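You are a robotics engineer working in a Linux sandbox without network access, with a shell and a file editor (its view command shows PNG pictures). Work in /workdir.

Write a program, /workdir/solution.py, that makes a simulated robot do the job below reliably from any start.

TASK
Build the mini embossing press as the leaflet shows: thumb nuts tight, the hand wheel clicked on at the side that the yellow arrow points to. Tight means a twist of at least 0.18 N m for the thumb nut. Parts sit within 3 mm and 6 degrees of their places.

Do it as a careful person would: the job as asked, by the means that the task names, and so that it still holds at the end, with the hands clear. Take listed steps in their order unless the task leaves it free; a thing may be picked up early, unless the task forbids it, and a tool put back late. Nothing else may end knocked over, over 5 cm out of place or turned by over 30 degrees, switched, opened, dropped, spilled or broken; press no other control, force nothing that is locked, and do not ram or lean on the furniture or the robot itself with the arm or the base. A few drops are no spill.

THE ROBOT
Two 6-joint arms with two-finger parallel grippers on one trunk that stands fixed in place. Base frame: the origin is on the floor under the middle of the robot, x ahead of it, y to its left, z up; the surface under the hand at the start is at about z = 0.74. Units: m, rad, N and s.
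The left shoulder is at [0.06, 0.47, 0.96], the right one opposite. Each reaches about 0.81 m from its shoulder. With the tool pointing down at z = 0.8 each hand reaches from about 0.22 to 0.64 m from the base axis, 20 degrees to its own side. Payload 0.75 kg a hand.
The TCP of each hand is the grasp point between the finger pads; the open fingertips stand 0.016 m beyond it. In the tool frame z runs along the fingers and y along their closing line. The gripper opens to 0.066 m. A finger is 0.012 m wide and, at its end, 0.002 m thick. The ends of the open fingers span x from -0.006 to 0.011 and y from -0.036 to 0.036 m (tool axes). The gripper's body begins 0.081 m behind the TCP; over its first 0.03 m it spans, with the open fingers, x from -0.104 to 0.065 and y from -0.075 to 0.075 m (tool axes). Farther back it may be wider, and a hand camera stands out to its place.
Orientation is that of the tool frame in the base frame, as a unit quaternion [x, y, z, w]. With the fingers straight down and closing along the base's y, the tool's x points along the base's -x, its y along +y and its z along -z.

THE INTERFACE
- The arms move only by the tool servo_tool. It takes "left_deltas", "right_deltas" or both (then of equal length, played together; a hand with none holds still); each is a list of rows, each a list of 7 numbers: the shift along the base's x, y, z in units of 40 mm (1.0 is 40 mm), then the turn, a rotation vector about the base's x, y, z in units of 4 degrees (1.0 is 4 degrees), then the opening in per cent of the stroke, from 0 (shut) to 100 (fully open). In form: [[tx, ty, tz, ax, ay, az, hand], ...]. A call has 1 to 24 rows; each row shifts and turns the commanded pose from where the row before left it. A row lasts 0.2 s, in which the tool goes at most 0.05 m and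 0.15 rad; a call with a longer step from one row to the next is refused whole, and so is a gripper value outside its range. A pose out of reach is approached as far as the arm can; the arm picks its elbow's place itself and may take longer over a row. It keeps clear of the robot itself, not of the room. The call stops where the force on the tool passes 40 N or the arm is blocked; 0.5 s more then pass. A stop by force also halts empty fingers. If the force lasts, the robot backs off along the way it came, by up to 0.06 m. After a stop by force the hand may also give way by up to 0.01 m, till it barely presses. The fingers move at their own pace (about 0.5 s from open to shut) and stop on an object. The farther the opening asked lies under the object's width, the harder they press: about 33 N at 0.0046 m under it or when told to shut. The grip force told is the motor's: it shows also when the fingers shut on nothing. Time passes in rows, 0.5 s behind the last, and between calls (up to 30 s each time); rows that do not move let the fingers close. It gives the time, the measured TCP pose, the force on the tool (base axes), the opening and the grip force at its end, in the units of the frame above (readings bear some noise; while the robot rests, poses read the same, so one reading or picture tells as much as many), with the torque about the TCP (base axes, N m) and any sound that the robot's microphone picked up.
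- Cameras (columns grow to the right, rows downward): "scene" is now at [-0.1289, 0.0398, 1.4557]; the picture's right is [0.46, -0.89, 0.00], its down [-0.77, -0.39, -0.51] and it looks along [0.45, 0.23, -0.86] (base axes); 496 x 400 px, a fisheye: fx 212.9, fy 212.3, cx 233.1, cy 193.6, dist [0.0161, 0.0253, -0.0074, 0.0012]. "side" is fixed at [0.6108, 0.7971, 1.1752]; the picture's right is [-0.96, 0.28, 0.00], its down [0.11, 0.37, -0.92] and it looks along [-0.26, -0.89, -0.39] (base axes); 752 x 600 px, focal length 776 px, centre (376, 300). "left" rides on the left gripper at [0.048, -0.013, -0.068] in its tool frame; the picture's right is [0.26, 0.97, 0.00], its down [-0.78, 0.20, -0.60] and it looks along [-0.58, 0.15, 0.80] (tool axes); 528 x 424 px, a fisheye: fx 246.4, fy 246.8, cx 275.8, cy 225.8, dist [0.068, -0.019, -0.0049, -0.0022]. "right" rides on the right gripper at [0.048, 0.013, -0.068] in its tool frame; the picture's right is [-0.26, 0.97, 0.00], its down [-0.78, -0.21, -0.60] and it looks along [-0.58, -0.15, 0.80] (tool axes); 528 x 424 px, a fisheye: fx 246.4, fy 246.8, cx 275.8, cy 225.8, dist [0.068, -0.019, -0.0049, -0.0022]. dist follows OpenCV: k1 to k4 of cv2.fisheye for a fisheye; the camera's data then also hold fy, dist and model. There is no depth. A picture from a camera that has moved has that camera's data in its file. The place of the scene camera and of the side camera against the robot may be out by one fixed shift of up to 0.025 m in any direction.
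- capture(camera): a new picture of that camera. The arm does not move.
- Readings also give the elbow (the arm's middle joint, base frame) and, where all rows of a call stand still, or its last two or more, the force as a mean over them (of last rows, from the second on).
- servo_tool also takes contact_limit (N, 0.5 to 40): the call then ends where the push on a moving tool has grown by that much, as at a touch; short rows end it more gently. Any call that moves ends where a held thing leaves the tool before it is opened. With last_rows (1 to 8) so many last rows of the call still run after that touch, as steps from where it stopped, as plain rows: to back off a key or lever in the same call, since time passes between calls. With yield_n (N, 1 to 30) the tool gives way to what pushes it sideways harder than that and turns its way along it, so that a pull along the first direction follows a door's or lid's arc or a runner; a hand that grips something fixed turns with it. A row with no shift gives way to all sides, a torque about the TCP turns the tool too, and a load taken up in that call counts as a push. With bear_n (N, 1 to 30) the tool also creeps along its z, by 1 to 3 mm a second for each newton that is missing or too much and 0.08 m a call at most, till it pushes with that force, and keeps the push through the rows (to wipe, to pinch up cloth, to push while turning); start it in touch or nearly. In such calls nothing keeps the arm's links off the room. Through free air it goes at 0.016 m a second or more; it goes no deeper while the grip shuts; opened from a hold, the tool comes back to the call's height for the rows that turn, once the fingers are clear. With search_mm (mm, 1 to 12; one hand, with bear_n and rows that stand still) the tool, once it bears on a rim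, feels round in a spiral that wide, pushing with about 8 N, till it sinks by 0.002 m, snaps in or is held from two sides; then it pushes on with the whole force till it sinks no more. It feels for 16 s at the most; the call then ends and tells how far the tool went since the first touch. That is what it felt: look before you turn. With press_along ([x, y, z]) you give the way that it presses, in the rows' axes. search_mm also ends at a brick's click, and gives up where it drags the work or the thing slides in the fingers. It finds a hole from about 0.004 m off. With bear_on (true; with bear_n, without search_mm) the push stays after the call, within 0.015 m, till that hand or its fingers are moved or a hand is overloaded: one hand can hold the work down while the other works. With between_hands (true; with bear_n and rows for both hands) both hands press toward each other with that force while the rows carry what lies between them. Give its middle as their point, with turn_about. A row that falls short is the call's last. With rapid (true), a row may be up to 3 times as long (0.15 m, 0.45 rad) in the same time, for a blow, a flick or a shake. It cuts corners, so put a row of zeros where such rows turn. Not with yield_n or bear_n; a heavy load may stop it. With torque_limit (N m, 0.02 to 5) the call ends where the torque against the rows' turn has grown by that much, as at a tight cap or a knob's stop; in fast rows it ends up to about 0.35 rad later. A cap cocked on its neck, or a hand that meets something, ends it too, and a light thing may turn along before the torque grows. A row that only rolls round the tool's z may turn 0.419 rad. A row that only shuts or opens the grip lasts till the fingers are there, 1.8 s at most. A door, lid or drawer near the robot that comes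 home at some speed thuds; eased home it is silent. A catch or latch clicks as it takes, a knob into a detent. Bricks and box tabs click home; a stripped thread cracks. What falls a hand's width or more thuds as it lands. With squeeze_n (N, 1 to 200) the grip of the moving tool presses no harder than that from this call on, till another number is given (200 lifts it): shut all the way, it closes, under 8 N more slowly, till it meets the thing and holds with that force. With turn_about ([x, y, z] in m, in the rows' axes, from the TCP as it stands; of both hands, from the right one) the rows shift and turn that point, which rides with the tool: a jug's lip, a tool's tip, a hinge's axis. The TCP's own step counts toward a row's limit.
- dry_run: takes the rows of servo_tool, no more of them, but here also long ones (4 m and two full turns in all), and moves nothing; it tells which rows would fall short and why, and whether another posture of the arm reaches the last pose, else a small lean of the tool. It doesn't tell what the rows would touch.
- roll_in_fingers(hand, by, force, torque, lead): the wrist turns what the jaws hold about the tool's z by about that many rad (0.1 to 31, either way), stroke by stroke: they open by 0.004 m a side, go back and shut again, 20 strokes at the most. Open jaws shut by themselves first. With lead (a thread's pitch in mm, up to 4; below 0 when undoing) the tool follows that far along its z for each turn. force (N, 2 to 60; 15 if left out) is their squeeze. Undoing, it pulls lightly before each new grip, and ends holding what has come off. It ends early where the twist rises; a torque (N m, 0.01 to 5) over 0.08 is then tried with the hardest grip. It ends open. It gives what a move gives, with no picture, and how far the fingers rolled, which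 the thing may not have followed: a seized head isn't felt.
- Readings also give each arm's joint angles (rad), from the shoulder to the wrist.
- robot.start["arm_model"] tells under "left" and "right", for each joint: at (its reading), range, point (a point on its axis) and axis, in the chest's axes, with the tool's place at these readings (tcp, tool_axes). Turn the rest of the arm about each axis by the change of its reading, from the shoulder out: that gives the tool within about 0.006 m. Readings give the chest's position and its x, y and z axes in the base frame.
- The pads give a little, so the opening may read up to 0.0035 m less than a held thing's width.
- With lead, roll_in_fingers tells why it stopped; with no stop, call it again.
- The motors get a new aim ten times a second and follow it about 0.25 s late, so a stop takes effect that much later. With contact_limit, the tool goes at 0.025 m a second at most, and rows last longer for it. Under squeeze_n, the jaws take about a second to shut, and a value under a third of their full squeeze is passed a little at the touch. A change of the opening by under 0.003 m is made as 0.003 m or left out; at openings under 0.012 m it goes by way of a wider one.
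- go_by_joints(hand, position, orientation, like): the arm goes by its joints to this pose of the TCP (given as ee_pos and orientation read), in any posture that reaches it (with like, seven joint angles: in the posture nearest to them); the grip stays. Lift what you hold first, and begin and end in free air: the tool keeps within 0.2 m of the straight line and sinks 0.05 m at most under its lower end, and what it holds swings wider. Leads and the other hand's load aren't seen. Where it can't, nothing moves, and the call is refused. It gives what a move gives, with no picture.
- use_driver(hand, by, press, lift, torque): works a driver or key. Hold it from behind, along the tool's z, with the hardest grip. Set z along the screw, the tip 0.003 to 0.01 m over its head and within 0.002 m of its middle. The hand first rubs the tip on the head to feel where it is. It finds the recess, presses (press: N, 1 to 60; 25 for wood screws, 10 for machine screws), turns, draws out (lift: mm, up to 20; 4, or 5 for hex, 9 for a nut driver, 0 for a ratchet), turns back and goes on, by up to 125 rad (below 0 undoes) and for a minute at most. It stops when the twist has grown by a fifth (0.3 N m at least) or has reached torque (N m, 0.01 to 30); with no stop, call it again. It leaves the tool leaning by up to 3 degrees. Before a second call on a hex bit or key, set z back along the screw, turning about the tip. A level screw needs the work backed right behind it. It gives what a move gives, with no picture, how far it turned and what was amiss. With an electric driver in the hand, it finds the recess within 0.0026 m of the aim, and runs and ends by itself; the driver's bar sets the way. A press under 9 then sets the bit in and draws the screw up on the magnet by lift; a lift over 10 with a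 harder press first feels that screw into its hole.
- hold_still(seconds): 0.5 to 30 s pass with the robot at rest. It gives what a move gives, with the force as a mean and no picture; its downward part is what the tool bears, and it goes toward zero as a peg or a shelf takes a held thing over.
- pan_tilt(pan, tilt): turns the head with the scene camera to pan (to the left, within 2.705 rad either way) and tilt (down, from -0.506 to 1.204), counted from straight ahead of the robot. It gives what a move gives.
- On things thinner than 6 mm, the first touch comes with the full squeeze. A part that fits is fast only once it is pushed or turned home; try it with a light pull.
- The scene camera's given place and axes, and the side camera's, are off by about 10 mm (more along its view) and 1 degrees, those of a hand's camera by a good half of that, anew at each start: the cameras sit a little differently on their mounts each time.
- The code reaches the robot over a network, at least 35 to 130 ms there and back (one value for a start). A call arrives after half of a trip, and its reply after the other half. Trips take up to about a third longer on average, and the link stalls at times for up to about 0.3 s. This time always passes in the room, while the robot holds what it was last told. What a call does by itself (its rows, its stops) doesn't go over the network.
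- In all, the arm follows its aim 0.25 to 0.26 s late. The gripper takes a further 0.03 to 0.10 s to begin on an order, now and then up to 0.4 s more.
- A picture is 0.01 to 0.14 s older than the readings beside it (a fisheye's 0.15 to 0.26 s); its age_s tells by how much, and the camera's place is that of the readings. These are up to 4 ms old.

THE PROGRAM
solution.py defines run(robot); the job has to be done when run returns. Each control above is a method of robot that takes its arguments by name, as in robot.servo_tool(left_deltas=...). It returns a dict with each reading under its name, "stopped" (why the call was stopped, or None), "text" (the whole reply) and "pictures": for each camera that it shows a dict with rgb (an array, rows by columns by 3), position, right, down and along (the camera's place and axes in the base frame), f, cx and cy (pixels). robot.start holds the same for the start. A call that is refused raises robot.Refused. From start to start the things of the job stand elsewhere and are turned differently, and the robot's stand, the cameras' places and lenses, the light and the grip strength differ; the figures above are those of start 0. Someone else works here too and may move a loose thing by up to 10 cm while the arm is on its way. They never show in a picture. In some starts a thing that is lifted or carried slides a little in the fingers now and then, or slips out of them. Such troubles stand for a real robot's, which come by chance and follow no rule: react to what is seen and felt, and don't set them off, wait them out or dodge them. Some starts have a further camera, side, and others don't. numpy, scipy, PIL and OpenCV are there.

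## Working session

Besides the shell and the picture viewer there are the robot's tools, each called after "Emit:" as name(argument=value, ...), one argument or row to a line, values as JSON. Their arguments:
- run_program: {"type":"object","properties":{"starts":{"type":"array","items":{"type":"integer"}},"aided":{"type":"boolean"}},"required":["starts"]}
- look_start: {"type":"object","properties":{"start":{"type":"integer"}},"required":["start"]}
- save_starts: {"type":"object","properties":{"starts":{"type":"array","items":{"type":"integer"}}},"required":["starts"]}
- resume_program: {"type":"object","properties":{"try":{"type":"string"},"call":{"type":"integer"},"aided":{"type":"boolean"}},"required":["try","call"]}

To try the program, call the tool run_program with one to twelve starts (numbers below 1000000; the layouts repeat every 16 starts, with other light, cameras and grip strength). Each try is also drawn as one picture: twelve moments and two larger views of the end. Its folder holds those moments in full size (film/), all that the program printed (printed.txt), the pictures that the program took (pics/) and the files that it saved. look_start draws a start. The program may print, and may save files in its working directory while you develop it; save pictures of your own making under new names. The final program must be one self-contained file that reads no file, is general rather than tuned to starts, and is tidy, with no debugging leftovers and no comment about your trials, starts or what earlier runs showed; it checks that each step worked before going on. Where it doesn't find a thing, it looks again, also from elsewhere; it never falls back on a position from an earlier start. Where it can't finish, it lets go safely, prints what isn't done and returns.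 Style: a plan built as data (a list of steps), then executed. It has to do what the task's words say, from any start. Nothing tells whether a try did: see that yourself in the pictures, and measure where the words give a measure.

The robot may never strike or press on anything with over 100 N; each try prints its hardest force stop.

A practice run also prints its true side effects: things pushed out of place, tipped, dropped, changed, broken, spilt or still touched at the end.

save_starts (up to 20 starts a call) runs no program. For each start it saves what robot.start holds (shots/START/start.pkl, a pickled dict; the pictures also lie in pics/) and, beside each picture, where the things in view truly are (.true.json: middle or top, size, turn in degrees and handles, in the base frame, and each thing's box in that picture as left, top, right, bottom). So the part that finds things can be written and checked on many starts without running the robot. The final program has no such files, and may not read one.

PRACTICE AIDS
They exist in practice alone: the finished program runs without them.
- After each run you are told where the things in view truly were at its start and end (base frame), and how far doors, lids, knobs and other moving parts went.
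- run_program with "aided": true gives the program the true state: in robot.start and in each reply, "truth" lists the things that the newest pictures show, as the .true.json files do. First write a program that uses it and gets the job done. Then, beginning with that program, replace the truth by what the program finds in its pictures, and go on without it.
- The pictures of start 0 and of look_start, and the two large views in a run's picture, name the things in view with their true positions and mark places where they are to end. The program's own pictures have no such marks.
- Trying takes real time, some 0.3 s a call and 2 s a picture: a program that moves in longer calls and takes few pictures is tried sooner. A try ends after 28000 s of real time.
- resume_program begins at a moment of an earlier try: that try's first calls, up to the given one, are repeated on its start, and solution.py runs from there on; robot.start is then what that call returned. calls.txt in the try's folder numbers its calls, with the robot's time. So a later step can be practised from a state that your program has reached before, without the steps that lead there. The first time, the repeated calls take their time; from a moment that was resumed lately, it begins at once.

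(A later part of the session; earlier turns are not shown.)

```bash
cd /workdir; cat src/i_grips.py src/j_handle.py
```

```text
# ---------------------------------------------------------------- ways to hold the parts

PAD_MIDDLE = 3.5 * MM


def turns(axis, count, flip=None):
    """Poses turned evenly about an axis, and each of them also turned over about `flip`."""
    poses = [pose(R=R) for R in about(axis, np.arange(count) * 2 * np.pi / count)]
    return np.array(poses + [T @ pose(R=about(flip, np.pi)) for T in poses if flip is not None])


class Grips:
    """The ways to pinch one kind of part. Each site gives the point between the pads, the axis
    along which they close, the width there, how far beyond the TCP that point is held (all in mm)
    and a cost. The fingers may come from all round that axis."""

    def __init__(self, symmetries, *sites, middle=PAD_MIDDLE):
        self.symmetries = symmetries
        rows = []
        for centre, across, width, depth, cost in sites:
            first = X if across is Z else Z
            for side, turn in itertools.product(SIDES, np.arange(0, 360, 6) * DEG):
                ahead = rot(across * turn) @ first
                R = np.c_[cross(side * across, ahead), side * across, ahead]
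                rows.append((pose(np.array(centre) * MM - R @ [middle, 0, depth * MM], R), width * MM, cost))
        self.tools, self.widths, self.costs = (np.array(column) for column in zip(*rows))

    def nearest(self, T, like):
        """Of the poses in which the part looks as it does at T, the one nearest to `like`."""
        twins = T @ self.symmetries
        return twins[np.einsum("sij,ij->s", twins[:, :3, :3], like[:3, :3]).argmax()]


GRIPS = dict(
    base=Grips(turns(2, 2), ((49, 0, 10), X, 40, 9, 0), ((65, 0, 10), Y, 8, 9, 1.5)),
    frame=Grips(turns(2, 2), ((19, 0, 62), Y, 18.2, 8, 0), ((21, 0, 69), Y, 18.2, 10, 0.1),
                ((21.7, 0, 73), X, 30.5, 11, 0.8), *(((21.7, y, 45), X, 30.5, 11, 0.8) for y in (-2, 2))),
    bed=Grips(turns(2, 2), ((0, 0, 25), Y, 52, 8, 0), ((12, 0, 26), Y, 52, 9, 0.1), ((20, 0, 28), Y, 52, 10, 0.2),
              ((0, 0, 28), X, 58, 10, 0.3), ((0, 10, 29), X, 58, 10, 0.4), ((0, 17, 29), X, 58, 10, 0.5),
              ((0, 0, 18), Z, 35.7, 8, 0.3)),
    block=Grips(turns(2, 2, 1), ((0, 0, 2), Y, 23.9, 10, 0), ((0, 0, 0), Y, 23.9, 11, 0.05),
                ((0, 0, 0), Z, 24.5, 11, 0.1), ((0, 10.5, 2), X, 20.6, 10, 0.4)),
    rubber=Grips(turns(1, 36, 2), *(((0, y, 0), X, 32, 11, cost) for y, cost in ((0, 0), (12, 0.15), (22, 0.4)))),
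    steel=Grips(turns(1, 36), ((0, -1, 0), X, 32, 10.5, 0)),
    bridge=Grips(turns(2, 2), ((0, 0, 20), X, 13.2, 10, 0), ((0, 0, 21), Y, 29.8, 10, 0.1)),
    nut=Grips(turns(2, 18), ((0, 0, 0), X, 25.6, 12, 0), middle=2.5 * MM),
    ball=Grips(turns(2, 36), ((0, 0, 1), X, 32, 13, 0), ((0, 0, 3), X, 32, 15, 0.5)),
    wheel=Grips(turns(1, 24), ((0, -18, 0), X, 53.4, 9, 0), ((0, -18, 18), Y, 19.9, 9, 0.2)),
)
RESTS = dict(POSTURES, frame=POSTURES["frame"][:2], bed=POSTURES["bed"][:2], bridge=POSTURES["bridge"][:1],
             wheel=POSTURES["wheel"][1:])
ROLLERS = ("rubber", "steel")
PLAYS = np.array([8, 5.5, 3.5]) * MM
BACK_OFF = 45 * MM
REST_LIFT = 25 * MM * Z
HOP_COST = 0.8
GRIPPER_CORNERS = np.array([(-1, 0, 16), (9.5, 0, 16), (-114, 0, -95), (62, 0, -72)]) * MM


class Spot:
    """One pose of a part, where it comes from or goes to by `lift`, with the cost of every way to
    hold it there: by hand, symmetry and grip. Clearances are checked only when a way is wanted.
    With `twist` the fingers come askew by that angle, and turn the part on the table as they close.
    With `anyhow` they take it like a ball, whichever of its edges they meet."""

    def __init__(self, cell, part, T, lift=REST_LIFT, twist=0, anyhow=False):
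        self.cell, self.part, self.T, self.lift, self.anyhow = cell, part, T, lift, anyhow
        self.grips = GRIPS["ball" if anyhow else part.kind]
        stance = pose(T[:3, 3]) if anyhow else nudged(T, np.r_[0 * Z, twist * Z])
        self.tools = stance @ self.grips.symmetries[:, None] @ self.grips.tools
        self.cost = np.full((2,) + self.tools.shape[:2], np.inf)
        self.openings, self.world = {}, None
        lowest = (self.tools[..., 2, :3] @ GRIPPER_CORNERS.T).min(-1) + self.tools[..., 2, 3] \
            - np.abs(self.tools[..., 2, 1]) * self.grips.widths / 2
        above = (self.tools[..., 2, 2] < -0.2) & (lowest > min(BOARD_TOP, apply(T, part.shape.hull)[:, 2].min()) + MM)
        tools = self.tools[above]
        lifted = tools + pose(lift) - np.eye(4)
        for cost, hand in zip(self.cost, cell.hands):
            comfort = np.minimum(hand.comfort(hand.solve(tools)), hand.comfort(hand.solve(lifted)))
            strain = np.exp(-np.maximum(comfort, 0) / 0.12) + 0.3 * np.arccos(-tools[:, 2, 2].clip(-1, 1)) ** 2
            cost[above] = np.where(comfort > 0.03, strain, np.inf)
        self.charge(self.grips.costs / 2 + 2 * abs(twist))

    def charge(self, extra):
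        """Add to the cost of each way."""
        self.cost += extra
        self.least = self.cost.min(1)
        return self

    def room(self, hand, tool, width):
        """The clearance of the gripper as it comes and goes, and the opening that gives most of it."""
        if self.world is None:
            others = [body for body in [self.cell.furniture] + self.cell.things
                      if body is not self.part and not (body.kind == "cradles" and self.part.kind in ROLLERS)]
            self.world = Bulk(others), Bulk(others + [Body(self.part.kind, self.T)])

        def along(world, opening, way):
            gripper, gap = hand.bulk(opening), PLAYS[0]
            for share in (0, 0.15, 0.35, 0.6, 1):
                gap = gap if gap < MM else min(gap, world.clearance(gripper, shifted(tool, way * share), gap))
            return gap

        best, widest = 0, None
        carrying = along(self.world[0], width, self.lift)
        for play in PLAYS:
            opening = min(width + 2 * play, OPEN)
            gap = best < min(play, carrying) and along(self.world[1], opening, -tool[:3, 2] * BACK_OFF)
            if gap > best:
                best, widest = gap, opening
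        return min(best, carrying), widest

    def way(self, h, g):
        """The cheapest way with this hand and grip that has room, if any has."""
        while True:
            way = h, self.cost[h, :, g].argmin(), g
            if np.isinf(self.cost[way]) or way in self.openings:
                return way
            gap, self.openings[way] = self.room(self.cell.hands[h], self.tools[way[1:]], self.grips.widths[g])
            self.cost[way] += (2.5 * MM / gap) ** 2 - 0.1 if gap > 1.3 * MM else np.inf
            self.least[h, g] = self.cost[h, :, g].min()
            if np.isfinite(self.cost[way]):
                return way


class Hop:
    """One hand takes a part at one spot and puts it down at another. `take` and `leave`
    are the tool's poses in the part's frame there, which differ by a symmetry at most."""

    def __init__(self, source, target, h, g):
        self.source, self.target = source, target
        self.hand, self.width = source.cell.hands[h], source.grips.widths[g]
        ways = [(spot, spot.way(h, g)) for spot in (source, target)]
        self.cost = sum(spot.cost[way] for spot, way in ways)
        self.take, self.leave = (inv(spot.T) @ spot.tools[way[1:]] for spot, way in ways)
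        self.take_opening, self.leave_opening = (spot.openings.get(way) for spot, way in ways)


def cheapest_chain(stages, budget):
    """Cheap hops through one spot of each stage, and their cost; none if that exceeds the budget."""
    best, patience = None, 30
    for _ in range(1500):
        tables = [np.array([spot.least.ravel() for spot in stage]) for stage in stages]
        holding = [tables[0]]
        for table in tables[1:-1]:
            holding.append(table + (table + holding[-1].min(0)).min(1, keepdims=True) + HOP_COST)
        total = tables[-1] + holding[-1].min(0)
        if not patience or total.min() > budget - 0.02:
            break
        chain, to = [], total.min(1).argmin()
        for n in range(len(stages) - 2, -1, -1):
            since, way = np.unravel_index((holding[n] + tables[n + 1][to]).argmin(), holding[n].shape)
            chain.insert(0, Hop(stages[n][since], stages[n + 1][to], *divmod(way, tables[0].shape[1] // 2)))
            to = since
        cost = sum(hop.cost + HOP_COST for hop in chain) - HOP_COST
        if cost < budget:
            best, budget = chain, cost
        patience -= cost < budget + 1.5
    return best, budget


def free_places(cell, part, kept_free=()):
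    """Places on the board where the part can be set down to be taken afresh."""
    board, = cell.known("board")
    reach = np.linalg.norm((part.shape.hull - part.shape.middle)[:, :2], axis=1).max()
    places = apply(board.T, ground([-0.15 + reach, -0.32 + reach], [0.15 - reach, 0.32 - reach], 0)[::2, ::2].reshape(-1, 3))
    others = [thing for thing in [*cell.things, *kept_free] if thing not in (board, part)]
    free = cKDTree(np.concatenate([thing.hull() for thing in others])[:, :2]).query(places[:, :2])[0] - reach
    for thing in others:
        free[thing.solids().contain(places + 5 * MM * Z)] = 0
    far = np.max([np.linalg.norm(places - hand.shoulder, axis=1) for hand in cell.hands], 0)
    merit, chosen = np.where(free > (28 if kept_free else 12) * MM, np.minimum(free, 0.04) - 0.15 * far, -np.inf), []
    while len(chosen) < 5 and np.isfinite(merit.max()):
        chosen.append(places[merit.argmax()])
        merit[np.linalg.norm(places - chosen[-1], axis=1) < 0.08] = -np.inf
    return chosen


def resting_spots(cell, part, kept_free=()):
    return [Spot(cell, part, lying(part.kind, about(2, turn * DEG) @ R, place))
            for place in free_places(cell, part, kept_free) for R, angles in RESTS[part.kind] for turn in angles]


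def lift_for(cell, part):
    """How a part comes free: from within the press it must rise above the studs."""
    points = apply(inv(cell.base.T), part.hull())
    if (np.abs(points.mean(0)[:2]) < PLATE).all():
        return Z * max(STUD_TOP * MM - points[:, 2].min(), REST_LIFT[2])
    return REST_LIFT


def plan_hops(cell, targets):
    """How best to bring a part to one of these spots: straight there, or by way of one or two rests.
    A block that no good grip reaches is first brought nearer anyhow."""
    best, cost = None, 9.0
    ends, rests = {}, {}
    for spot in targets:
        ends.setdefault(spot.part, []).append(spot)
    for stops, part in itertools.product(range(3), ends):
        if cost > stops * (HOP_COST + 0.4) + 0.6:
            if stops and part not in rests:
                rests[part] = resting_spots(cell, part)
            if not stops or rests[part]:
                twists = np.arange(-24, 25, 12) * DEG if part.kind == "bridge" else [0]
                sources = [Spot(cell, part, part.T, lift_for(cell, part), twist) for twist in twists]
                chain, cost = cheapest_chain([sources] + [rests.get(part)] * stops + [ends[part]], cost)
                best = chain or best
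    for part in ends:
        if part.kind == "block" and cost > 4 and np.linalg.norm(part.T[:2, 3] - cell.known("board")[0].T[:2, 3], np.inf) > 0.14:
            nearer = [Spot(cell, part, lying("block", part.T[:3, :3], place), anyhow=True) for place in free_places(cell, part)]
            chain, extra = cheapest_chain([[Spot(cell, part, part.T, anyhow=True)], nearer], cost - 2.5)
            best, cost = chain or best, extra + 2.5
    return best, cost
# ---------------------------------------------------------------- taking and setting down

HOVER = 14 * MM
ROUGH = np.r_[1.3 * MM, 1.3 * MM, 1.3 * MM, 1.5 * DEG, 1.5 * DEG, 1.5 * DEG]


def ring(size):
    """No nudge at all, then level nudges all round of this size and of twice this size."""
    return [np.zeros(6)] + [np.r_[about(2, turn) @ X * radius, 0 * Z] for radius in (size, 2 * size) for turn in range(6)]


class Handler(Survey):
    """Takes parts up and sets them down."""

    def miss(self, hand, goal, point):
        """The shift at a point, and the turn, that would take the tool to the goal."""
        motion = goal @ inv(hand.T)
        return np.r_[apply(motion, point) - point, rotvec(motion[:3, :3])]

    def bring(self, hand, goal, point=None, tolerance=ROUGH, tries=3):
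        """Move the tool straight to a pose near by, and trim it by the readings."""
        point = goal[:3, 3] if point is None else point
        if (np.abs(self.miss(hand, goal, point)) > 3 * ROUGH).any():
            self.slide(hand, goal)
        for _ in range(tries):
            miss = self.miss(hand, goal, point)
            note("   trim", miss[:3] / MM, miss[3:] / DEG)
            if (np.abs(miss) <= tolerance).all():
                break
            step = hand.trim(miss, point - hand.T[:3, 3], tolerance)
            self.follow(hand, [hand.want + step * share for share in eased(1)], 2)

    def lean(self, hand, goal, speed, still=2):
        """Lead the tool straight to a pose that it may not get to, keeping count of the strain."""
        self.lead(hand, hand.line(hand.tool(hand.want), goal, speed), still)

    def locate(self, views, thing, nudges):
        """Fit a thing to new pictures, starting afresh from each nudge in turn until it matches them well."""
        before, best, least = thing.T, thing.T, SEEN
        for nudge in nudges:
            thing.put(nudged(before, nudge))
            quality = match(fit(views, [thing] + thing.riders, [thing], (14, 9, 5, 3, 2), self.things))
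            if quality > least:
                best, least = thing.T, quality
            if quality > CLEARLY_SEEN:
                break
        note("  locate", thing.kind, round(least, 2), round(quality, 2), between(before, best)[:3] / MM, between(before, best)[3:] / DEG, nudge.any())
        thing.put(best)
        if least == SEEN:
            raise Trouble("the " + thing.kind + " is not where it should be")

    def locate_resting(self, views, thing, doubt):
        thing.loosen([doubt, doubt, 2 * MM], np.array([0.7, 0.7, 4]) * MM / thing.shape.reach)
        self.locate(views, thing, ring(1.5 * doubt))

    def check_load(self, hand):
        """See how the part lies between the fingers."""
        part, anyhow = hand.load, hand.hop.source.anyhow
        if abs(hand.gap - hand.hop.width + 1.5 * MM) > (13 if anyhow else 5) * MM:
            raise Trouble("the " + part.kind + " is not properly in the hand")
        if anyhow:
            return
        view = self.snap(hand)
        hand.loosen_load(3 * MM, 6 * DEG)
        slips = [pose(X * x + Z * z, about(1, turn * DEG)) for turn in (0, 10, -10, 22, -22)
                 for x, z in np.array([(0, 0), (0, 5), (5, 0), (-5, 0)]) * MM]
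        self.locate([view], part, [between(part.T, hand.T @ slip @ hand.grasp) for slip in slips])
        hand.grasp = inv(hand.T) @ part.T

    def pinch(self, hop):
        """Close the fingers on a part, correcting the way to it by pictures."""
        hand, part = hop.hand, hop.source.part
        self.park(self.other(hand))
        hand.opening = hop.take_opening
        self.travel(hand, hand.solve(backed(part.T @ hop.take, BACK_OFF)))
        planned = part.T
        for back, doubt in ((32 * MM, 4 * MM), (0, 1.5 * MM)):
            self.locate_resting([self.snap(hand)], part, doubt)
            if np.greater(apart(planned, part.T), (8 * MM, 10 * DEG)).any():
                raise Trouble("the " + part.kind + " has been moved")
            self.bring(hand, backed(part.T @ hop.take, back))
        self.set_fingers(hand, 0)
        note("  gap", round(hand.gap / MM, 1), round(hop.width / MM, 1))
        hand.want = hand.q

    def take(self, hop):
        hand = hop.hand
        self.pinch(hop)
        hand.load, hand.hop, hand.way_out = hop.source.part, hop, None
        hand.grasp = hand.meant = inv(hop.leave)
        self.slide(hand, shifted(hand.T, hop.source.lift + 8 * MM * Z))
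        self.check_load(hand)

    def let_go(self, hand, opening):
        """Take the strain off the arm, open the fingers and draw them back."""
        hand.load = None
        self.relax(hand, opening)
        hand.want = hand.q
        self.slide(hand, backed(hand.T, BACK_OFF))

    def set_down(self, hop):
        hand, part, spot = hop.hand, hop.source.part, hop.target
        self.travel(hand, hand.solve(shifted(spot.T, spot.lift) @ inv(hand.grasp)))
        self.check_load(hand)
        self.bring(hand, shifted(spot.T, 4 * MM * Z) @ inv(hand.grasp))
        self.lean(hand, shifted(spot.T, -2 * MM * Z) @ inv(hand.grasp), 3 * MM)
        self.let_go(hand, hop.leave_opening)
        part.T = spot.T
        if spot.anyhow:
            return self.take_stock()
        self.locate_resting([self.snap(hand)], part, 4 * MM)

    def carry_back(self, hand):
        """Take a held part back to where it came from, unless it sticks in the press."""
        if hand.way_out is not None:
            inside = hand.T
            self.lean(hand, shifted(inside, hand.way_out * (hand.way_out @ (hand.clear_at - inside[:3, 3]))), 4 * MM)
            if hand.way_out @ (hand.clear_at - hand.T[:3, 3]) > HOVER - 2 * MM:
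                return self.lean(hand, inside, 4 * MM)
        origin = hand.hop.source.T @ hand.hop.take
        self.travel(hand, hand.solve(shifted(origin, hand.hop.source.lift)))
        self.slide(hand, shifted(origin, 3 * MM * Z), 4 * MM)

    def put_back(self, hand):
        """Free a hand after a mishap, and get it clear of the things about it."""
        self.play({hand: hand.easing()}, 0)
        part, gripping = hand.load, hand.gap > max(hand.opening + 2 * MM, 5 * MM)
        if part and gripping:
            with contextlib.suppress(Trouble):
                self.carry_back(hand)
            return self.let_go(hand, hand.hop.take_opening)
        if part:
            part.T = hand.hop.source.T
        if part or self.obstacles().clearance(Bulk(hand.bodies()[:3]), np.eye(4), ROOM) < ROOM:
            self.let_go(hand, min(hand.gap + 12 * MM, OPEN) if gripping else hand.opening)
```

```bash
cd /workdir; cat src/k_fit.py; cat src/m_plan.py
```

```text
# ---------------------------------------------------------------- fitting parts into the press

SKIM = 2.5 * MM


class Fitter(Handler):
    """Lines a held part up with its seat, with both hand cameras, and slides it home."""

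    def seat(self, step, height=0.0):
        """The pose of a step's part, this far out from its seat."""
        return self.base.T @ pose(np.array(step.place) * MM + step.out * height)

    def outward(self, step):
        return self.base.T[:3, :3] @ step.out

    def tool_for(self, hand, step, height):
        grasp = hand.grasp
        if step.action == "screw_on":
            grasp = pose(grasp[:3, 3], turn_to(grasp[:3, 2], -Z) @ grasp[:3, :3])
        return self.seat(step, height) @ inv(grasp)

    def offset(self, part, step):
        """How far a part is from its seat: shift and turn, in the press's axes."""
        return between(inv(self.base.T) @ self.seat(step), inv(self.base.T) @ part.T)

    def height(self, part, step):
        return self.offset(part, step)[:3] @ step.out

    def on_guides(self, step):
        """The part that is on its way into a step's seat already, if there is one, taken the right way round."""
        for part in self.loose(step.kind):
            T = GRIPS[part.kind].nearest(part.T, self.seat(step))
            shift, turn = np.split(self.offset(Body(part.kind, T), step), 2)
            if np.linalg.norm(cross(shift, step.out)) < 4 * MM and -4 * MM < shift @ step.out < (step.travel + 2) * MM \
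                    and np.linalg.norm(turn) < 0.3:
                part.T = T
                return part
        return None

    def post_observer(self, hand, part, tools):
        """Bring the other hand's camera to where it sees a part, clear of this hand at these tool poses."""
        other, lookouts = self.other(hand), self.lookouts[self.other(hand)]
        swept = Bulk([body for T in tools for body in hand.gripper(T, OPEN)]
                     + [Body("forearm", hand.forearm(q)) for q in map(hand.solve, tools) if np.isfinite(q).all()])
        hiders = Solids.joined([body.solids() for body in hand.gripper(tools[0], hand.gap) + self.base.riders])
        sights = unit(part.middle() - lookouts.cameras[:, :3, 3])
        across = np.linalg.norm(cross(sights, unit(part.middle() - (tools[0] @ hand.eye())[:3, 3])), axis=1)
        press_in_view = np.clip(0.3 + lookouts.sight(self.base.T[:3, 3])[1] / 0.3, 0, 1)
        for k in lookouts.ranked(part, hiders, across * press_in_view):
            q = lookouts.q[k]
            arm = Bulk(other.gripper(other.tool(q), OPEN) + [Body("forearm", other.forearm(q))])
            if swept.clearance(arm, np.eye(4), 0.03) >= 0.03:
                other.opening = OPEN
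                path = self.route(other, q)
                if path:
                    self.follow(other, path, 2)
                    note("  observer", round(across[k], 2))
                    return other
        self.park(other)
        return None

    def measure(self, hand, part, observer, reaches=(6, 4, 3, 2)):
        """Fit the press and a part to the hands' pictures, as the working hand has them.
        If they match badly, the press may have been pushed: start afresh from places round about."""
        views = [self.snap(arm) for arm in (hand, observer) if arm]
        views[-1].info = sigmas(2 * MM, 0.5 * DEG)
        press = [self.base] + [rider for rider in self.base.riders if rider is not part]
        free, outcomes = [self.base, part] + views[1:], []
        before = [thing.T for thing in free]
        for nudge in ring(4 * MM):
            self.base.put(nudged(before[0], nudge))
            self.base.loosen(2 * MM, 0.7 * DEG)
            part.T = nudged(before[1], nudge * (not hand.load))
            if hand.load:
                hand.loosen_load(1.5 * MM, 2 * DEG)
            else:
                part.loosen(1.5 * MM, 2 * DEG)
            for view in views[1:]:
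                view.T = before[2]
            sightings = fit(views, press + [part], free, reaches, self.things)
            matches = match([seen for seen in sightings if seen.body is not part]), match(sightings, part)
            outcomes.append((min(matches), self.base.T, part.T))
            if min(matches) > SURE:
                break
        quality, *poses = max(outcomes, key=lambda outcome: outcome[0])
        for thing, T in zip(free, poses):
            thing.put(T)
        note("  measure", len(outcomes), round(quality, 2), np.array(matches), between(before[1], part.T)[:3] / MM, between(before[1], part.T)[3:] / DEG, between(before[0], self.base.T)[:3] / MM)
        if hand.load:
            hand.grasp = inv(hand.T) @ part.T
        if quality < SEEN:
            raise Trouble("the " + part.kind + " is not where it should be on the press")

    def astray(self, part, step):
        """By what share of the play the part's leading points would miss their guides."""
        tips = np.array(step.tips) * MM
        miss = apply(inv(self.seat(step)) @ part.T, tips) - tips
        return np.linalg.norm(miss - np.outer(miss @ step.out, step.out), axis=1).max() / (step.play * MM)

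    def swoops(self, hand, goal, lift):
        """Swoop down to a pose again and again, each time making up for the last miss. Yields their number."""
        for attempt in range(8):
            self.lead(hand, hand.swoop(shifted(goal, lift), goal), 2)
            strain, hand.want = hand.want - hand.q, hand.q
            yield attempt
            if attempt > 1 and apart(hand.T, goal)[0] > 10 * MM:
                raise Trouble("the arm is held back")
            hand.want = hand.q + np.clip(strain, -0.02, 0.02) * (0.35 if attempt else 0)

    def line_up(self, hand, step, aside):
        """Come to just over the mouth, so that by the readings the part will go in."""
        skim = step.travel * MM + SKIM
        for attempt in self.swoops(hand, shifted(self.tool_for(hand, step, skim), aside), self.outward(step) * 9 * MM):
            miss = self.astray(Body(step.kind, shifted(hand.load.T, -aside)), step)
            note("   swoop", round(miss, 2), self.offset(hand.load, step)[:3] / MM, self.offset(hand.load, step)[3:] / DEG)
            if miss < 0.55 + 0.1 * attempt and abs(self.height(hand.load, step) - skim) < 2 * MM:
                break

    def advance(self, hand, step, height, speed):
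        """Lead the part to this height over its seat. Tells how far it has stayed short of that."""
        self.lean(hand, self.tool_for(hand, step, height), speed)
        note("  advance", round(height / MM, 1), self.offset(hand.load, step)[:3] / MM, self.offset(hand.load, step)[3:] / DEG)
        return self.height(hand.load, step) - height

    def dip(self, hand, step, height):
        """Go straight on towards this height, with a light push."""
        out = self.outward(step)
        path = hand.line(hand.tool(hand.want), shifted(hand.tool(hand.want), out * (height - self.height(hand.load, step))), 2.5 * MM)
        self.lead(hand, path + hand.ramp(path[-1], path[-1] + hand.give(path[-1], -2 * out)), 2)
        note("   dip", self.offset(hand.load, step)[:3] / MM, self.offset(hand.load, step)[3:] / DEG)

    def wiggle(self, hand, step, height, size):
        """Bear on the part towards this height and work it to and fro, all round."""
        goal, out = self.tool_for(hand, step, height), self.outward(step)
        petals = [rot(out * turn) @ self.base.T[:3, 0] * size * np.sin(3 * turn) for turn in np.linspace(0, np.pi, 19)]
        self.lead(hand, hand.line(hand.tool(hand.want), goal, 4 * MM) + [hand.solve(shifted(goal, v)) for v in petals], 2)
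        note("   wiggle", self.offset(hand.load, step)[:3] / MM, self.offset(hand.load, step)[3:] / DEG)

    def work_down(self, hand, step, observer, end, tries):
        """Lead a part along its guides, wiggling it where it catches. Tells whether it has got there."""
        catches = 0
        while self.height(hand.load, step) > end + 3 * MM:
            start = self.height(hand.load, step)
            stride = 6 * MM if start > (step.travel - step.ledge - 4) * MM else 14 * MM
            if self.advance(hand, step, max(start - stride, end), 4 * MM) > 3 * MM:
                caught = self.height(hand.load, step)
                self.wiggle(hand, step, max(caught - 6 * MM, end - 2 * MM), (3 + catches % 3) * MM)
                if self.height(hand.load, step) > max(caught - 2.5 * MM, end + 3 * MM):
                    catches += 1
                    self.advance(hand, step, caught + 2 * MM, 4 * MM)
                    self.measure(hand, hand.load, observer)
                    if catches == tries:
                        return False
        return True

    def enter(self, hand, step, observer):
        """Peck at the mouth, each time a little elsewhere, until the part is on its guides; then lead it in."""
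        mouth, out = step.travel * MM, self.outward(step)
        for attempt in range(14):
            aside = rot(out * 2.4 * attempt) @ self.base.T[:3, 0] * step.play * MM * 0.5 * np.sqrt(attempt)
            self.line_up(hand, step, aside)
            self.dip(hand, step, mouth - 3.5 * MM)
            if self.height(hand.load, step) < mouth - 2 * MM:
                self.measure(hand, hand.load, observer)
                note("  entered", attempt, self.offset(hand.load, step)[:3] / MM, self.offset(hand.load, step)[3:] / DEG)
                if self.height(hand.load, step) < mouth - 2 * MM and self.work_down(hand, step, observer, step.drop * MM, 6):
                    return
            self.advance(hand, step, mouth + 6 * MM, 4 * MM)
            self.measure(hand, hand.load, observer)
        raise Trouble("the " + step.kind + " does not go in")

    def hover(self, hand, step, watched=True):
        """Bring the held part before its seat, and measure it there. Returns the hand that looks on, if any."""
        part, mouth = hand.load, step.travel * MM
        self.travel(hand, hand.solve(self.tool_for(hand, step, mouth + HOVER)))
        hand.way_out, hand.clear_at = self.outward(step), hand.T[:3, 3]
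        self.check_load(hand)
        tools = [self.tool_for(hand, step, height) for height in (mouth + HOVER, 0)]
        tools.append(backed(tools[-1], BACK_OFF))
        observer = self.post_observer(hand, Body(step.kind, self.seat(step, mouth)), tools) if watched else None
        self.measure(hand, part, observer, (12, 8, 5, 3, 2))
        self.bring(hand, self.tool_for(hand, step, mouth + 7 * MM), tries=1)
        self.measure(hand, part, observer)
        return observer

    def check_seat(self, hand, part, step, observer):
        """See that a part which has been let go sits where it belongs."""
        part.T = self.seat(step)
        self.measure(hand, part, observer, (10, 6, 4, 3, 2))
        note("  seated", self.offset(part, step)[:3] / MM, self.offset(part, step)[3:] / DEG)
        if np.linalg.norm(self.offset(part, step)[:3]) > 4 * MM:
            raise Trouble("the " + part.kind + " is not seated")
        self.mount(part, step)

    def mount(self, part, step):
        """From now on, count a part as belonging to the press."""
        part.T = self.seat(step)
        part.ride(self.base)

    def slide_home(self, hop, step):
        hand = hop.hand
        observer = self.hover(hand, step)
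        self.enter(hand, step, observer)
        goal, axes = self.tool_for(hand, step, step.drop * MM), self.base.T[:3, :3]
        for stroke in step.strokes:
            self.lean(hand, shifted(goal, axes @ stroke * MM), 3 * MM, 0)
            note("   stroke", self.offset(hand.load, step)[:3] / MM, self.offset(hand.load, step)[3:] / DEG)
        if step.shove:
            hand.load = None
            self.relax(hand, hop.leave_opening)
            for reach in ((hop.leave_opening - hop.width) / 2 + 5 * MM, 0):
                self.lean(hand, shifted(goal, axes @ step.shove * reach), 3 * MM, 1)
                note("   shove", round(reach / MM, 1), between(goal, hand.T)[:3] @ axes / MM)
        self.let_go(hand, hop.leave_opening)
        self.check_seat(hand, hop.source.part, step, observer)
# ---------------------------------------------------------------- the plan

# A step names what to do and with which part. The rest is in mm and in the press's frame:
#   place    the part's seat                      travel   the length of its way in
#   drop     where it may be let go, over that    tips     its leading points
#   play     the room that those have             ledge    how far behind the mouth a second one lies
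#   strokes  moves that settle it while held      shove    the way in which an open finger then settles it
#   out      the way in which it would come out
Step = collections.namedtuple("Step", "action kind place travel drop tips play ledge strokes shove out",
                              defaults=[None] * 5 + [0, (), (), Z])
FRAME_TIPS, ROLLER_TIPS = [(-27, 0, 0), (27, 0, 0)], [(0, -38, 0), (0, 38, 0)]
BLOCK_TIPS, BED_TIPS = [(0, -10, -10), (0, 10, -10)], [(-16, 0, 0), (16, 0, 0)]

PLAN = [
    Step("survey", "kit"),
    Step("draw_near", "base"),
    *(Step("slide_home", "frame", (0, y, 0), 95.3, 0, FRAME_TIPS, 1.1, 7.5) for y in (-48, 48)),
    Step("slide_home", "rubber", (0, 0, 20), 63.5, 2, ROLLER_TIPS, 1.2),
    *(Step("slide_home", "bed", (x, 0, 0), 16, 8, BED_TIPS, 1.1) for x in (49, -49)),
    *(Step("slide_home", "block", (0, y, 38.2), 52, 8, BLOCK_TIPS, 0.7, 4, shove=(0, y / 48, 0)) for y in (-48, 48)),
    Step("slide_home", "steel", (0, 0, 56.4), 27.1, 0, ROLLER_TIPS, 1.2, 0, [(0, y, -3) for y in (-7, 7, 0)]),
    Step("slide_home", "bridge", (0, 0, 78), 17.3, 0, [(x, y, 0) for x, y in STUDS], 1.1, 7.5, [(0, 0, -3)]),
    *(Step("screw_on", "nut", (x, y, 95.5), 7.3, 7.3, [(0, 0, -7.5)], 1.3) for x, y in STUDS),
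    *(Step("tighten", "nut", (*STUDS[k], 95.5)) for k in (0, 3, 1, 2)),
    Step("click_on", "wheel", (0, -63, 57), 13.2, 6, [(0, 0, 0)], 1.0, out=-Y),
    Step("withdraw", "hands"),
]
TRIES = 5


class Builder(Mechanic):

    def targets(self, step):
        lift = self.outward(step) * ((step.travel - step.drop) * MM + HOVER)
        spots = [Spot(self, part, self.seat(step, step.drop * MM), lift) for part in self.loose(step.kind)]
        return [self.upright(spot) for spot in spots] if step.kind == "nut" else spots

    def attempt(self, step):
        if step.travel is None:
            return getattr(self, step.action)(step)
        part = self.on_guides(step)
        if part and step.action == "screw_on":
            return self.seat_nut(self.reach_nut(part), part, step)
        if part and self.height(part, step) < 3 * MM:
            return self.mount(part, step)
        for _ in range(5):
            hops, cost = plan_hops(self, self.targets(step))
            note("STEP", step.kind, step.place, [hop.hand.name + str(round(angle(hop.target.T[:3, :3] @ hop.leave[:3, 2], -Z) / DEG)) for hop in hops or []], round(cost, 2), round(self.robot.t), len(self.robot.log))
            if not hops:
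                break
            self.take(hops[0])
            if hops[0].target.lift is not REST_LIFT:
                return getattr(self, step.action)(hops[0], step)
            self.set_down(hops[0])
        raise Trouble("no way to bring the " + step.kind + " to its place")

    def free_hands(self):
        for hand in self.hands:
                self.put_back(hand)

    def perform(self, step):
        """Do one step. After a mishap, free the hands, look over the table and try again."""
        for tries in range(TRIES):
            try:
                if tries and step.action != "survey":
                    self.take_stock([(step.kind, pose(np.array(step.place) * MM))] if step.travel else [])
                return self.attempt(step)
            except Exception as trouble:
                note("TROUBLE", trouble, len(self.robot.log), traceback.format_exc().replace("\n", " ").split("in attempt")[-1][-600:])
                last = trouble
                self.free_hands()
        raise last

    def withdraw(self, step):
        """Take both hands well clear of the press."""
        for hand in self.hands:
            hand.opening = OPEN
            self.park(hand)
```

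```bash
cd /workdir; cat src/l_press.py; cat harness.py x4.py build.sh
```

```text
# ---------------------------------------------------------------- moving the press, and fastening

UPRIGHT_REACH = 0.56
WRIST_TURN = 2.6
NUT_TRAVEL, PITCH = 7.3 * MM, 1 * MM
NUT_HOLD, HOLD_PLAY = np.array([2.5, 0, 13.5]) * MM, np.array([1.8, 2.5, 2.2]) * MM
NUT_OPENING, NUT_CLOSING, NUT_LIFT = 40 * MM, 14 * MM, 12 * MM
NUT_GRIPPED, FACET = 22 * MM, 0.6
LIGHT_GRIP, HARD_GRIP = 20, 200
# Twists as the wrist reads them, with its own friction of some 0.04 N m.
SNUG, TIGHT_ENOUGH, TIGHT = 0.1, 0.24, 0.3
NUT_TOP = 103
FINGERTIP = np.array([4, 0, 16]) * MM
HOLD_DOWN = 14


class Mechanic(Fitter):

    def best_stand(self, fixed):
        """The shift that best brings all studs within reach of an upright hand, and the parts in its way."""
        board, = self.known("board")
        shifts = ground([-0.18, -0.18], [0.03, 0.18], 0)[1::2, 1::2].reshape(-1, 3)
        studs = apply(self.base.T, np.c_[STUDS, np.zeros(4)] * MM) + shifts[:, None]
        spans = np.array([np.linalg.norm((studs - hand.foot(hand.error)[:3] @ np.r_[hand.shoulder, 1])[..., :2], axis=-1)
                          for hand in self.hands])
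        cost = 6 * np.maximum(spans.min(0).max(1) - UPRIGHT_REACH, 0) + 0.5 * spans.mean(2).max(0) \
            + 0.3 * np.linalg.norm(shifts, axis=1) + 0.04 * shifts.any(1)
        corners = apply(self.base.T, np.array([(i * PLATE[0], j * PLATE[1], 0) for i in SIDES for j in SIDES]))
        cost[(np.abs(apply(inv(board.T), corners + shifts[:, None])[..., :2]) > [0.16, 0.33]).any((1, 2))] += 1
        way = (np.linspace(0, 1, 8)[:, None, None] * shifts @ self.base.T[:3, :3])[..., None, :2]
        blocks = {}
        for thing in self.loose() + self.known("cradles"):
            gaps = (np.abs(apply(inv(self.base.T), thing.hull()[::3])[:, :2] - way) - PLATE).max(-1).min(-1)
            blocks[thing] = gaps.min(0) < np.minimum(gaps[0] - 2 * MM, 20 * MM)
            cost += blocks[thing] * (9 if thing in fixed else dict(nut=0.04, block=0.06, bed=0.08).get(thing.kind, 1))
        best = cost.argmin()
        return shifts[best], [thing for thing, blocked in blocks.items() if blocked[best]]

    def clear_way(self):
        """Move aside what keeps the press from its best stand. Returns the shift to that stand."""
        fixed = self.known("cradles")
        for _ in range(8):
            shift, blockers = self.best_stand(fixed)
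            note("DRAW", shift, [b.kind for b in blockers], round(self.robot.t), len(self.robot.log))
            if not blockers:
                return shift
            ghosts = [Body("base", shifted(self.base.T, shift * share)) for share in (0.5, 1)]
            stands = blockers[0].T[2, 2] > 0.9
            hops, _ = plan_hops(self, [spot for spot in resting_spots(self, blockers[0], ghosts)
                                       if spot.T[2, 2] > 0.9 or not stands])
            if hops:
                self.take(hops[0])
                self.set_down(hops[0])
            else:
                fixed.append(blockers[0])
        return self.best_stand(fixed + self.loose())[0]

    def draw_near(self, step):
        """Slide the press towards the arms."""
        shift = self.clear_way()
        if np.linalg.norm(shift) < 5 * MM:
            return
        spot = Spot(self, self.base, self.base.T, 0 * Z).charge(Spot(self, self.base, shifted(self.base.T, shift), 0 * Z).cost)
        hops, _ = cheapest_chain([[spot], [spot]], 12.0)
        if not hops:
            raise Trouble("no way to grip the base")
        hand = hops[0].hand
        self.pinch(hops[0])
        start, grasp = hand.T, inv(hand.T) @ self.base.T
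        for _ in range(12):
            left = (start[:3, 3] + shift - hand.T[:3, 3]) * [1, 1, 0.5]
            note("  drag", left / MM, between(hand.T, hand.tool(hand.want))[:3] / MM, between(start, hand.T)[3:] / DEG)
            if np.linalg.norm(left) < 6 * MM or apart(hand.T, hand.tool(hand.want))[0] > 0.09:
                break
            self.lean(hand, shifted(hand.tool(hand.want), unit(left) * np.clip(np.linalg.norm(left), 0.01, 0.04)), 6 * MM)
        self.play({hand: hand.easing()}, 2)
        self.base.put(levelled(hand.T @ grasp, self.base.T[2, 3]))
        hand.want = hand.q
        self.let_go(hand, hops[0].take_opening)
        self.locate_resting(self.inspect(self.base), self.base, 8 * MM)

    def roll(self, hand, nut, to, pace=0.4, rise=0.0, still=0, **options):
        """Turn the wrist to this angle, while its other two joints keep the fingers round the nut's axis."""
        hold = apply(inv(hand.T), nut.T[:3, 3])
        rows = hand.rows(hand.line(hand.T, backed(hand.T, rise), 6 * MM)) if rise else []
        start, turn = hand.want, hand.sense * to - hand.want[5]
        sway = hand.jacobian(start)[:2, 3:5]
        for share in eased(abs(turn) / pace):
            q = start + np.r_[np.zeros(5), turn * share]
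            q[3:5] -= np.linalg.solve(sway, (apply(hand.chain(q), hold) - apply(hand.chain(start), hold))[:2])
            rows += hand.rows([q], 2.9)
        self.play({hand: rows}, still, rapid=True, **options)

    def start_thread(self, hand, nut, step):
        """Set the nut on its stud and turn it by most of a turn, until it holds against a light pull."""
        for attempt in range(8):
            self.line_up(hand, step, rot(Z * 2.4 * attempt) @ X * 0.25 * MM * attempt)
            self.dip(hand, step, (step.travel - 2.5) * MM)
            hand.load = None
            self.roll(hand, nut, WRIST_TURN, 0.25)
            low = hand.T
            self.lean(hand, shifted(low, 5 * MM * Z), 2 * MM)
            note("  pulled", (hand.T - low)[:3, 3] / MM)
            if hand.T[2, 3] < low[2, 3] + 2.3 * MM:
                return self.leave_nut(hand, nut, step, 2 * WRIST_TURN)
            self.roll(hand, nut, -WRIST_TURN)
            hand.load = nut
            self.measure(hand, nut, None)
        raise Trouble("the nut does not take the thread")

    def screw_on(self, hop, step):
        hand = hop.hand
        wrist = hand.solve(self.tool_for(hand, step, 0))[5]
        turn = pose(R=about(2, -WRIST_TURN - hand.sense * wrist))
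        hand.grasp, hand.meant = hand.grasp @ turn, hand.meant @ turn
        hand.carry()
        self.hover(hand, step, watched=False)
        self.start_thread(hand, hop.source.part, step)
        self.seat_nut(hand, hop.source.part, step)

    def upright(self, spot):
        return spot.charge(np.where(spot.tools[..., 2, 2] < -0.999, 0, np.inf))

    def reach_nut(self, nut):
        """Bring an open hand over a nut that is on its stud, and return that hand."""
        T = levelled(nut.T, nut.T[2, 3])
        spot = self.upright(Spot(self, nut, T))
        hops, _ = cheapest_chain([[spot], [spot]], 12.0)
        if not hops:
            raise Trouble("no way to reach the nut")
        hand = hops[0].hand
        self.park(self.other(hand))
        hand.opening = NUT_OPENING
        above = hand.solve(backed(T @ hops[0].take, 25 * MM))
        self.travel(hand, np.r_[above[:5], -hand.sense * WRIST_TURN])
        return hand

    def new_hold(self, hand, nut, squeeze):
        """Centre the open fingers on a nut by a picture, and close them."""
        self.measure(hand, nut, None, (12, 8, 5, 3, 2))
        upright = turn_to(hand.T[:3, 2], -Z) @ hand.T[:3, :3]
        for attempt in self.swoops(hand, pose(nut.T[:3, 3] - upright @ NUT_HOLD, upright), NUT_LIFT * Z):
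            miss = apply(inv(hand.T), nut.T[:3, 3]) - NUT_HOLD
            note("   hold", miss / MM)
            if (np.abs(miss) < HOLD_PLAY * (1 + attempt / 6)).all():
                break
        self.relax(hand, NUT_CLOSING, squeeze)
        if hand.gap < NUT_GRIPPED:
            raise Trouble("the fingers have missed the nut")

    def leave_nut(self, hand, nut, step, turned):
        """Let go of a nut that has been turned down its stud by this angle, rise and turn the wrist back."""
        nut.T = self.seat(step, np.clip(self.height(nut, step) - PITCH * turned / (2 * np.pi), 0, NUT_TRAVEL))
        hand.opening = NUT_OPENING
        self.relax(hand, NUT_OPENING)
        self.roll(hand, nut, -WRIST_TURN, rise=NUT_LIFT, still=2)

    def run_down(self, hand, nut, step):
        """Spin a nut down until it is snug, with a grip too light to harm the thread."""
        for _ in range(16):
            self.new_hold(hand, nut, LIGHT_GRIP)
            with contextlib.suppress(Trouble):
                self.roll(hand, nut, WRIST_TURN, 0.4 if self.height(nut, step) > 1.8 * MM else 0.25, torque_limit=SNUG)
            wrist = hand.sense * hand.q[5]
            snug = wrist < WRIST_TURN - 0.1 or hand.twist > 2 * SNUG or hand.gap < NUT_GRIPPED
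            note("  stroke", self.offset(nut, step)[:3] / MM, (inv(hand.T) @ nut.T)[:3, 3] / MM, round(hand.twist, 2), round(hand.gap / MM, 1), round(hand.q[5], 2))
            self.leave_nut(hand, nut, step, wrist + WRIST_TURN)
            if snug and self.height(nut, step) < 2.5 * MM:
                return
        raise Trouble("the nut does not get snug")

    def seat_nut(self, hand, nut, step):
        self.run_down(hand, nut, step)
        self.slide(hand, backed(hand.T, NUT_LIFT))
        self.check_seat(hand, nut, step, None)

    def wring(self, hand, nut):
        """Turn a nut on, little by little, until it is tight or the twist has not grown over
        a whole facet of its rim. Returns the greatest twist that was felt for a while."""
        twists, peak = [0, 0], 0
        wrist = peak_at = hand.sense * hand.want[5]
        while peak < TIGHT and wrist < min(peak_at + FACET, WRIST_TURN) and hand.gap > NUT_GRIPPED:
            wrist += np.interp(twists[-1], (SNUG, TIGHT), (0.07, 0.025))
            self.roll(hand, nut, wrist)
            twists.append(hand.twist)
            note("  turn", round(hand.q[5], 3), round(hand.want[5] - hand.q[5], 3), round(hand.twist, 2), round(hand.gap / MM, 1), (inv(hand.T) @ nut.T)[:3, 3] / MM)
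            if np.mean(twists[-3:]) > peak:
                peak, peak_at = np.mean(twists[-3:]), wrist
        return peak

    def tighten(self, step):
        nut = min(self.base.riders, key=lambda part: apart(part.T, self.seat(step))[0])
        hand = self.reach_nut(nut)
        for _ in range(4):
            self.new_hold(hand, nut, HARD_GRIP)
            twist = self.wring(hand, nut)
            note("  wrung", round(twist, 3))
            self.leave_nut(hand, nut, step, 0)
            if twist >= TIGHT_ENOUGH:
                return self.slide(hand, backed(hand.T, NUT_LIFT))
            if twist < 1.5 * SNUG:
                self.run_down(hand, nut, step)
        raise Trouble("the nut does not get tight")

    def brace(self, hand):
        """Bring a hand's shut fingers just over a nut opposite the wheel. Returns the posture of touch, if any."""
        tops = apply(self.base.T, np.array([(x, y, NUT_TOP) for x, y in STUDS if y > 0]) * MM)
        tilts = np.array([10, 20, 30, 40]) * DEG
        tools = hand.leaning(*tops.T[..., None, None], np.arange(0, 360, 30)[:, None] * DEG, tilts) @ pose(-FINGERTIP)
        merit = np.minimum(hand.comfort(hand.solve(tools)), 0.4) - 0.3 * np.abs(tilts - 25 * DEG)
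        world, hand.opening = self.obstacles(hand), 0
        for k in np.argsort(-merit, None)[:np.count_nonzero(merit > 0.05)]:
            tool = tools.reshape(-1, 4, 4)[k]
            above = shifted(tool, 25 * MM * Z)
            path = world.clearance(hand.bulk(0), above, ROOM) >= ROOM and self.route(hand, hand.solve(above))
            if path:
                self.follow(hand, path, 2)
                self.bring(hand, shifted(tool, 5 * MM * Z), tolerance=2 * ROUGH)
                return hand.solve(tool)
        return None

    def strain(self, *pushes):
        """Have each hand, taken to stand in the posture given with it, push with the force given with it."""
        self.play({hand: hand.rows(hand.ramp(hand.want, q + hand.give(q, force)))
                   for hand, q, force in pushes if q is not None})

    def click_on(self, hop, step):
        """Push the wheel home while the other hand holds the press down and against it, and try it with a pull."""
        hand, wheel, other, out = hop.hand, hop.source.part, self.other(hop.hand), self.outward(step)
        self.heard = ""
        self.enter(hand, step, self.hover(hand, step))
        home, stand = hand.solve(self.tool_for(hand, step, 0)), self.brace(other)
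        note("  brace", stand)
        hand.load = None
        self.strain((hand, hand.want, 0 * Z), (other, stand, -HOLD_DOWN * Z))
        for force in np.arange(0, 26, 1.5):
            self.strain((hand, home, -out * force), (other, stand, 0.6 * out * force - HOLD_DOWN * Z))
            wheel.T = hand.T @ hand.grasp
            note("  pushed", force, self.offset(wheel, step)[:3] / MM, self.offset(wheel, step)[3:] / DEG, other.T[:3, 3] / MM)
            if self.heard or self.height(wheel, step) < -8 * MM:
                break
        home, pushed = hand.q, hand.T[:3, 3]
        self.strain((hand, hand.q, 3.5 * out), (other, stand, -HOLD_DOWN * Z))
        fast = (hand.T[:3, 3] - pushed) @ out < 7 * MM
        note("  pulled", (hand.T[:3, 3] - pushed) / MM)
        self.strain((hand, home, -3 * out), (other, stand, -HOLD_DOWN * Z))
        note("  back", (hand.T[:3, 3] - pushed) / MM)
        self.play({hand: hand.easing(), other: other.easing()}, 2)
        self.slide(other, shifted(other.T, 30 * MM * Z))
        if not fast:
            hand.load = wheel
            raise Trouble("the wheel does not click on")
        self.let_go(hand, hop.leave_opening)
        self.check_seat(hand, wheel, step, None)
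import resource, pickle, time, traceback, os, io
BEGUN=time.time(); LIMIT=140
class Late(BaseException): pass
class Tap:
    """development only: records calls"""
    def __init__(self,robot,n0=0): self.r=robot; self.start=robot.start; self.Refused=robot.Refused; self.log=[None]*n0; self.t=robot.start.get('t',0); self.f=None
    def __getattr__(self,n):
        def f(**k):
            if time.time()-BEGUN>LIMIT*60: raise Late()
            if not self.f: self.f=open('log.pk','wb'); pickle.dump((self.start,len(self.log)),self.f)
            r=getattr(self.r,n)(**k); self.log.append(None); self.last=r; self.t=r.get('t',self.t)
            pickle.dump((n,k,r if n=='capture' else dict(r,pictures={})),self.f); self.f.flush()
            if r.get('heard'): note('   SOUND',len(self.log),r['heard'])
            if r.get('stopped'): note('   STOPPED',len(self.log),r['stopped'])
            return r
        return f
def readlog(run,most=10**9):
    if os.path.exists(f'/workdir/runs/{run}/log.pkl'): return pickle.load(open(f'/workdir/runs/{run}/log.pkl','rb'))
    f=open(f'/workdir/runs/{run}/log.pk','rb'); st,n=pickle.load(f); log=[None]*n
    try:
        while len(log)<most: log.append(pickle.load(f))
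    except EOFError: pass
    return st,log
NOTES=open('notes.txt','w') if __name__!='dev' else None
def note(*a):
    print(*a,file=NOTES,flush=True)
np.set_printoptions(precision=2,suppress=True,linewidth=200)
def state(cell):
    T=cell.things
    return dict(hands=[{k:v for k,v in vars(h).items() if k not in ('load','hop')} for h in cell.hands],loads=[T.index(h.load) if h.load else None for h in cell.hands],
        things=[(b.kind,b.T,T.index(b.carrier) if b.carrier else None) for b in T],
        extra={k:v for k,v in vars(cell).items() if k in ('low','high')})
def restore(cell,S):
    cell.things=[Body(k,T) for k,T,c in S['things']]
    for b,(k,T,c) in zip(cell.things,S['things']):
        if c is not None: b.ride(cell.things[c])
    for h,d,l in zip(cell.hands,S['hands'],S['loads']): vars(h).update(d); h.load=None if l is None else cell.things[l]
    vars(cell).update(S['extra']); cell.base=cell.known('base')[0]
    for l in cell.lookouts.values(): l.update(cell.base.T[0,3]+0.1)
STATES=[]
def mark(cell,label):
    STATES.append((label,len(cell.robot.log),cell.robot.t,state(cell))); note('MARK',label,len(cell.robot.log),round(cell.robot.t,1),'cpu',round(time.process_time()),time.strftime('%H:%M'),resource.getrusage(0).ru_maxrss//1024); pickle.dump(STATES,open('states.pkl','wb'))
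class Rob:
    t=0; log=[]
def offline(run,label='end',cls=None,most=10**9):
    st,log=readlog(run,most); S=[x for x in pickle.load(open(f'/workdir/runs/{run}/states.pkl','rb')) if x[0]==label][-1]
    r=Rob(); r.start=st
    c=(cls or Builder)(r); restore(c,S[3]); c.log=log; c.n=S[1]; return c
def resumed(robot,run,label,cls=None):
    c=offline(run,label,cls,0); tap=Tap(robot,c.n); tap.start=c.robot.start; c.robot=tap; del c.log; return c
def finish(cell):
    mark(cell,'end')
def which(robot):
    import glob
    if robot.start.get('t',0)<1: return None
    best=(9e9,)
    for f in sorted(glob.glob('/workdir/runs/*/states.pkl'))[::-1]:
        try: S=pickle.load(open(f,'rb'))
        except Exception: continue
        for label,n,t,s in S:
            if label=='end' or label>=100 or abs(t-robot.start['t'])>5: continue
            d=sum(np.linalg.norm(h['told'][:3,3]-robot.start[h['name']+'_ee_pos']) for h in s['hands'])
            if d<best[0]-1e-6: best=(d,f.split('/')[-2],label)
    note('RESUME',best); return best[1:]
def run(robot):
    RESUME=which(robot)
    cell=resumed(robot,*RESUME) if RESUME else Builder(Tap(robot)); n=0
    try:
        for n,step in enumerate(PLAN):
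            if RESUME and n<RESUME[1]: continue
            if n: mark(cell,n)
            cell.perform(step)
        print('all done')
    except (Exception,Late) as e: print(n,repr(e)[:70]); note(traceback.format_exc())
    finish(cell)
#!/bin/bash
# usage: build.sh extra.py
cd /workdir; cat src/*.py harness.py $1 > solution.py; python -m py_compile solution.py && wc -l solution.py
```

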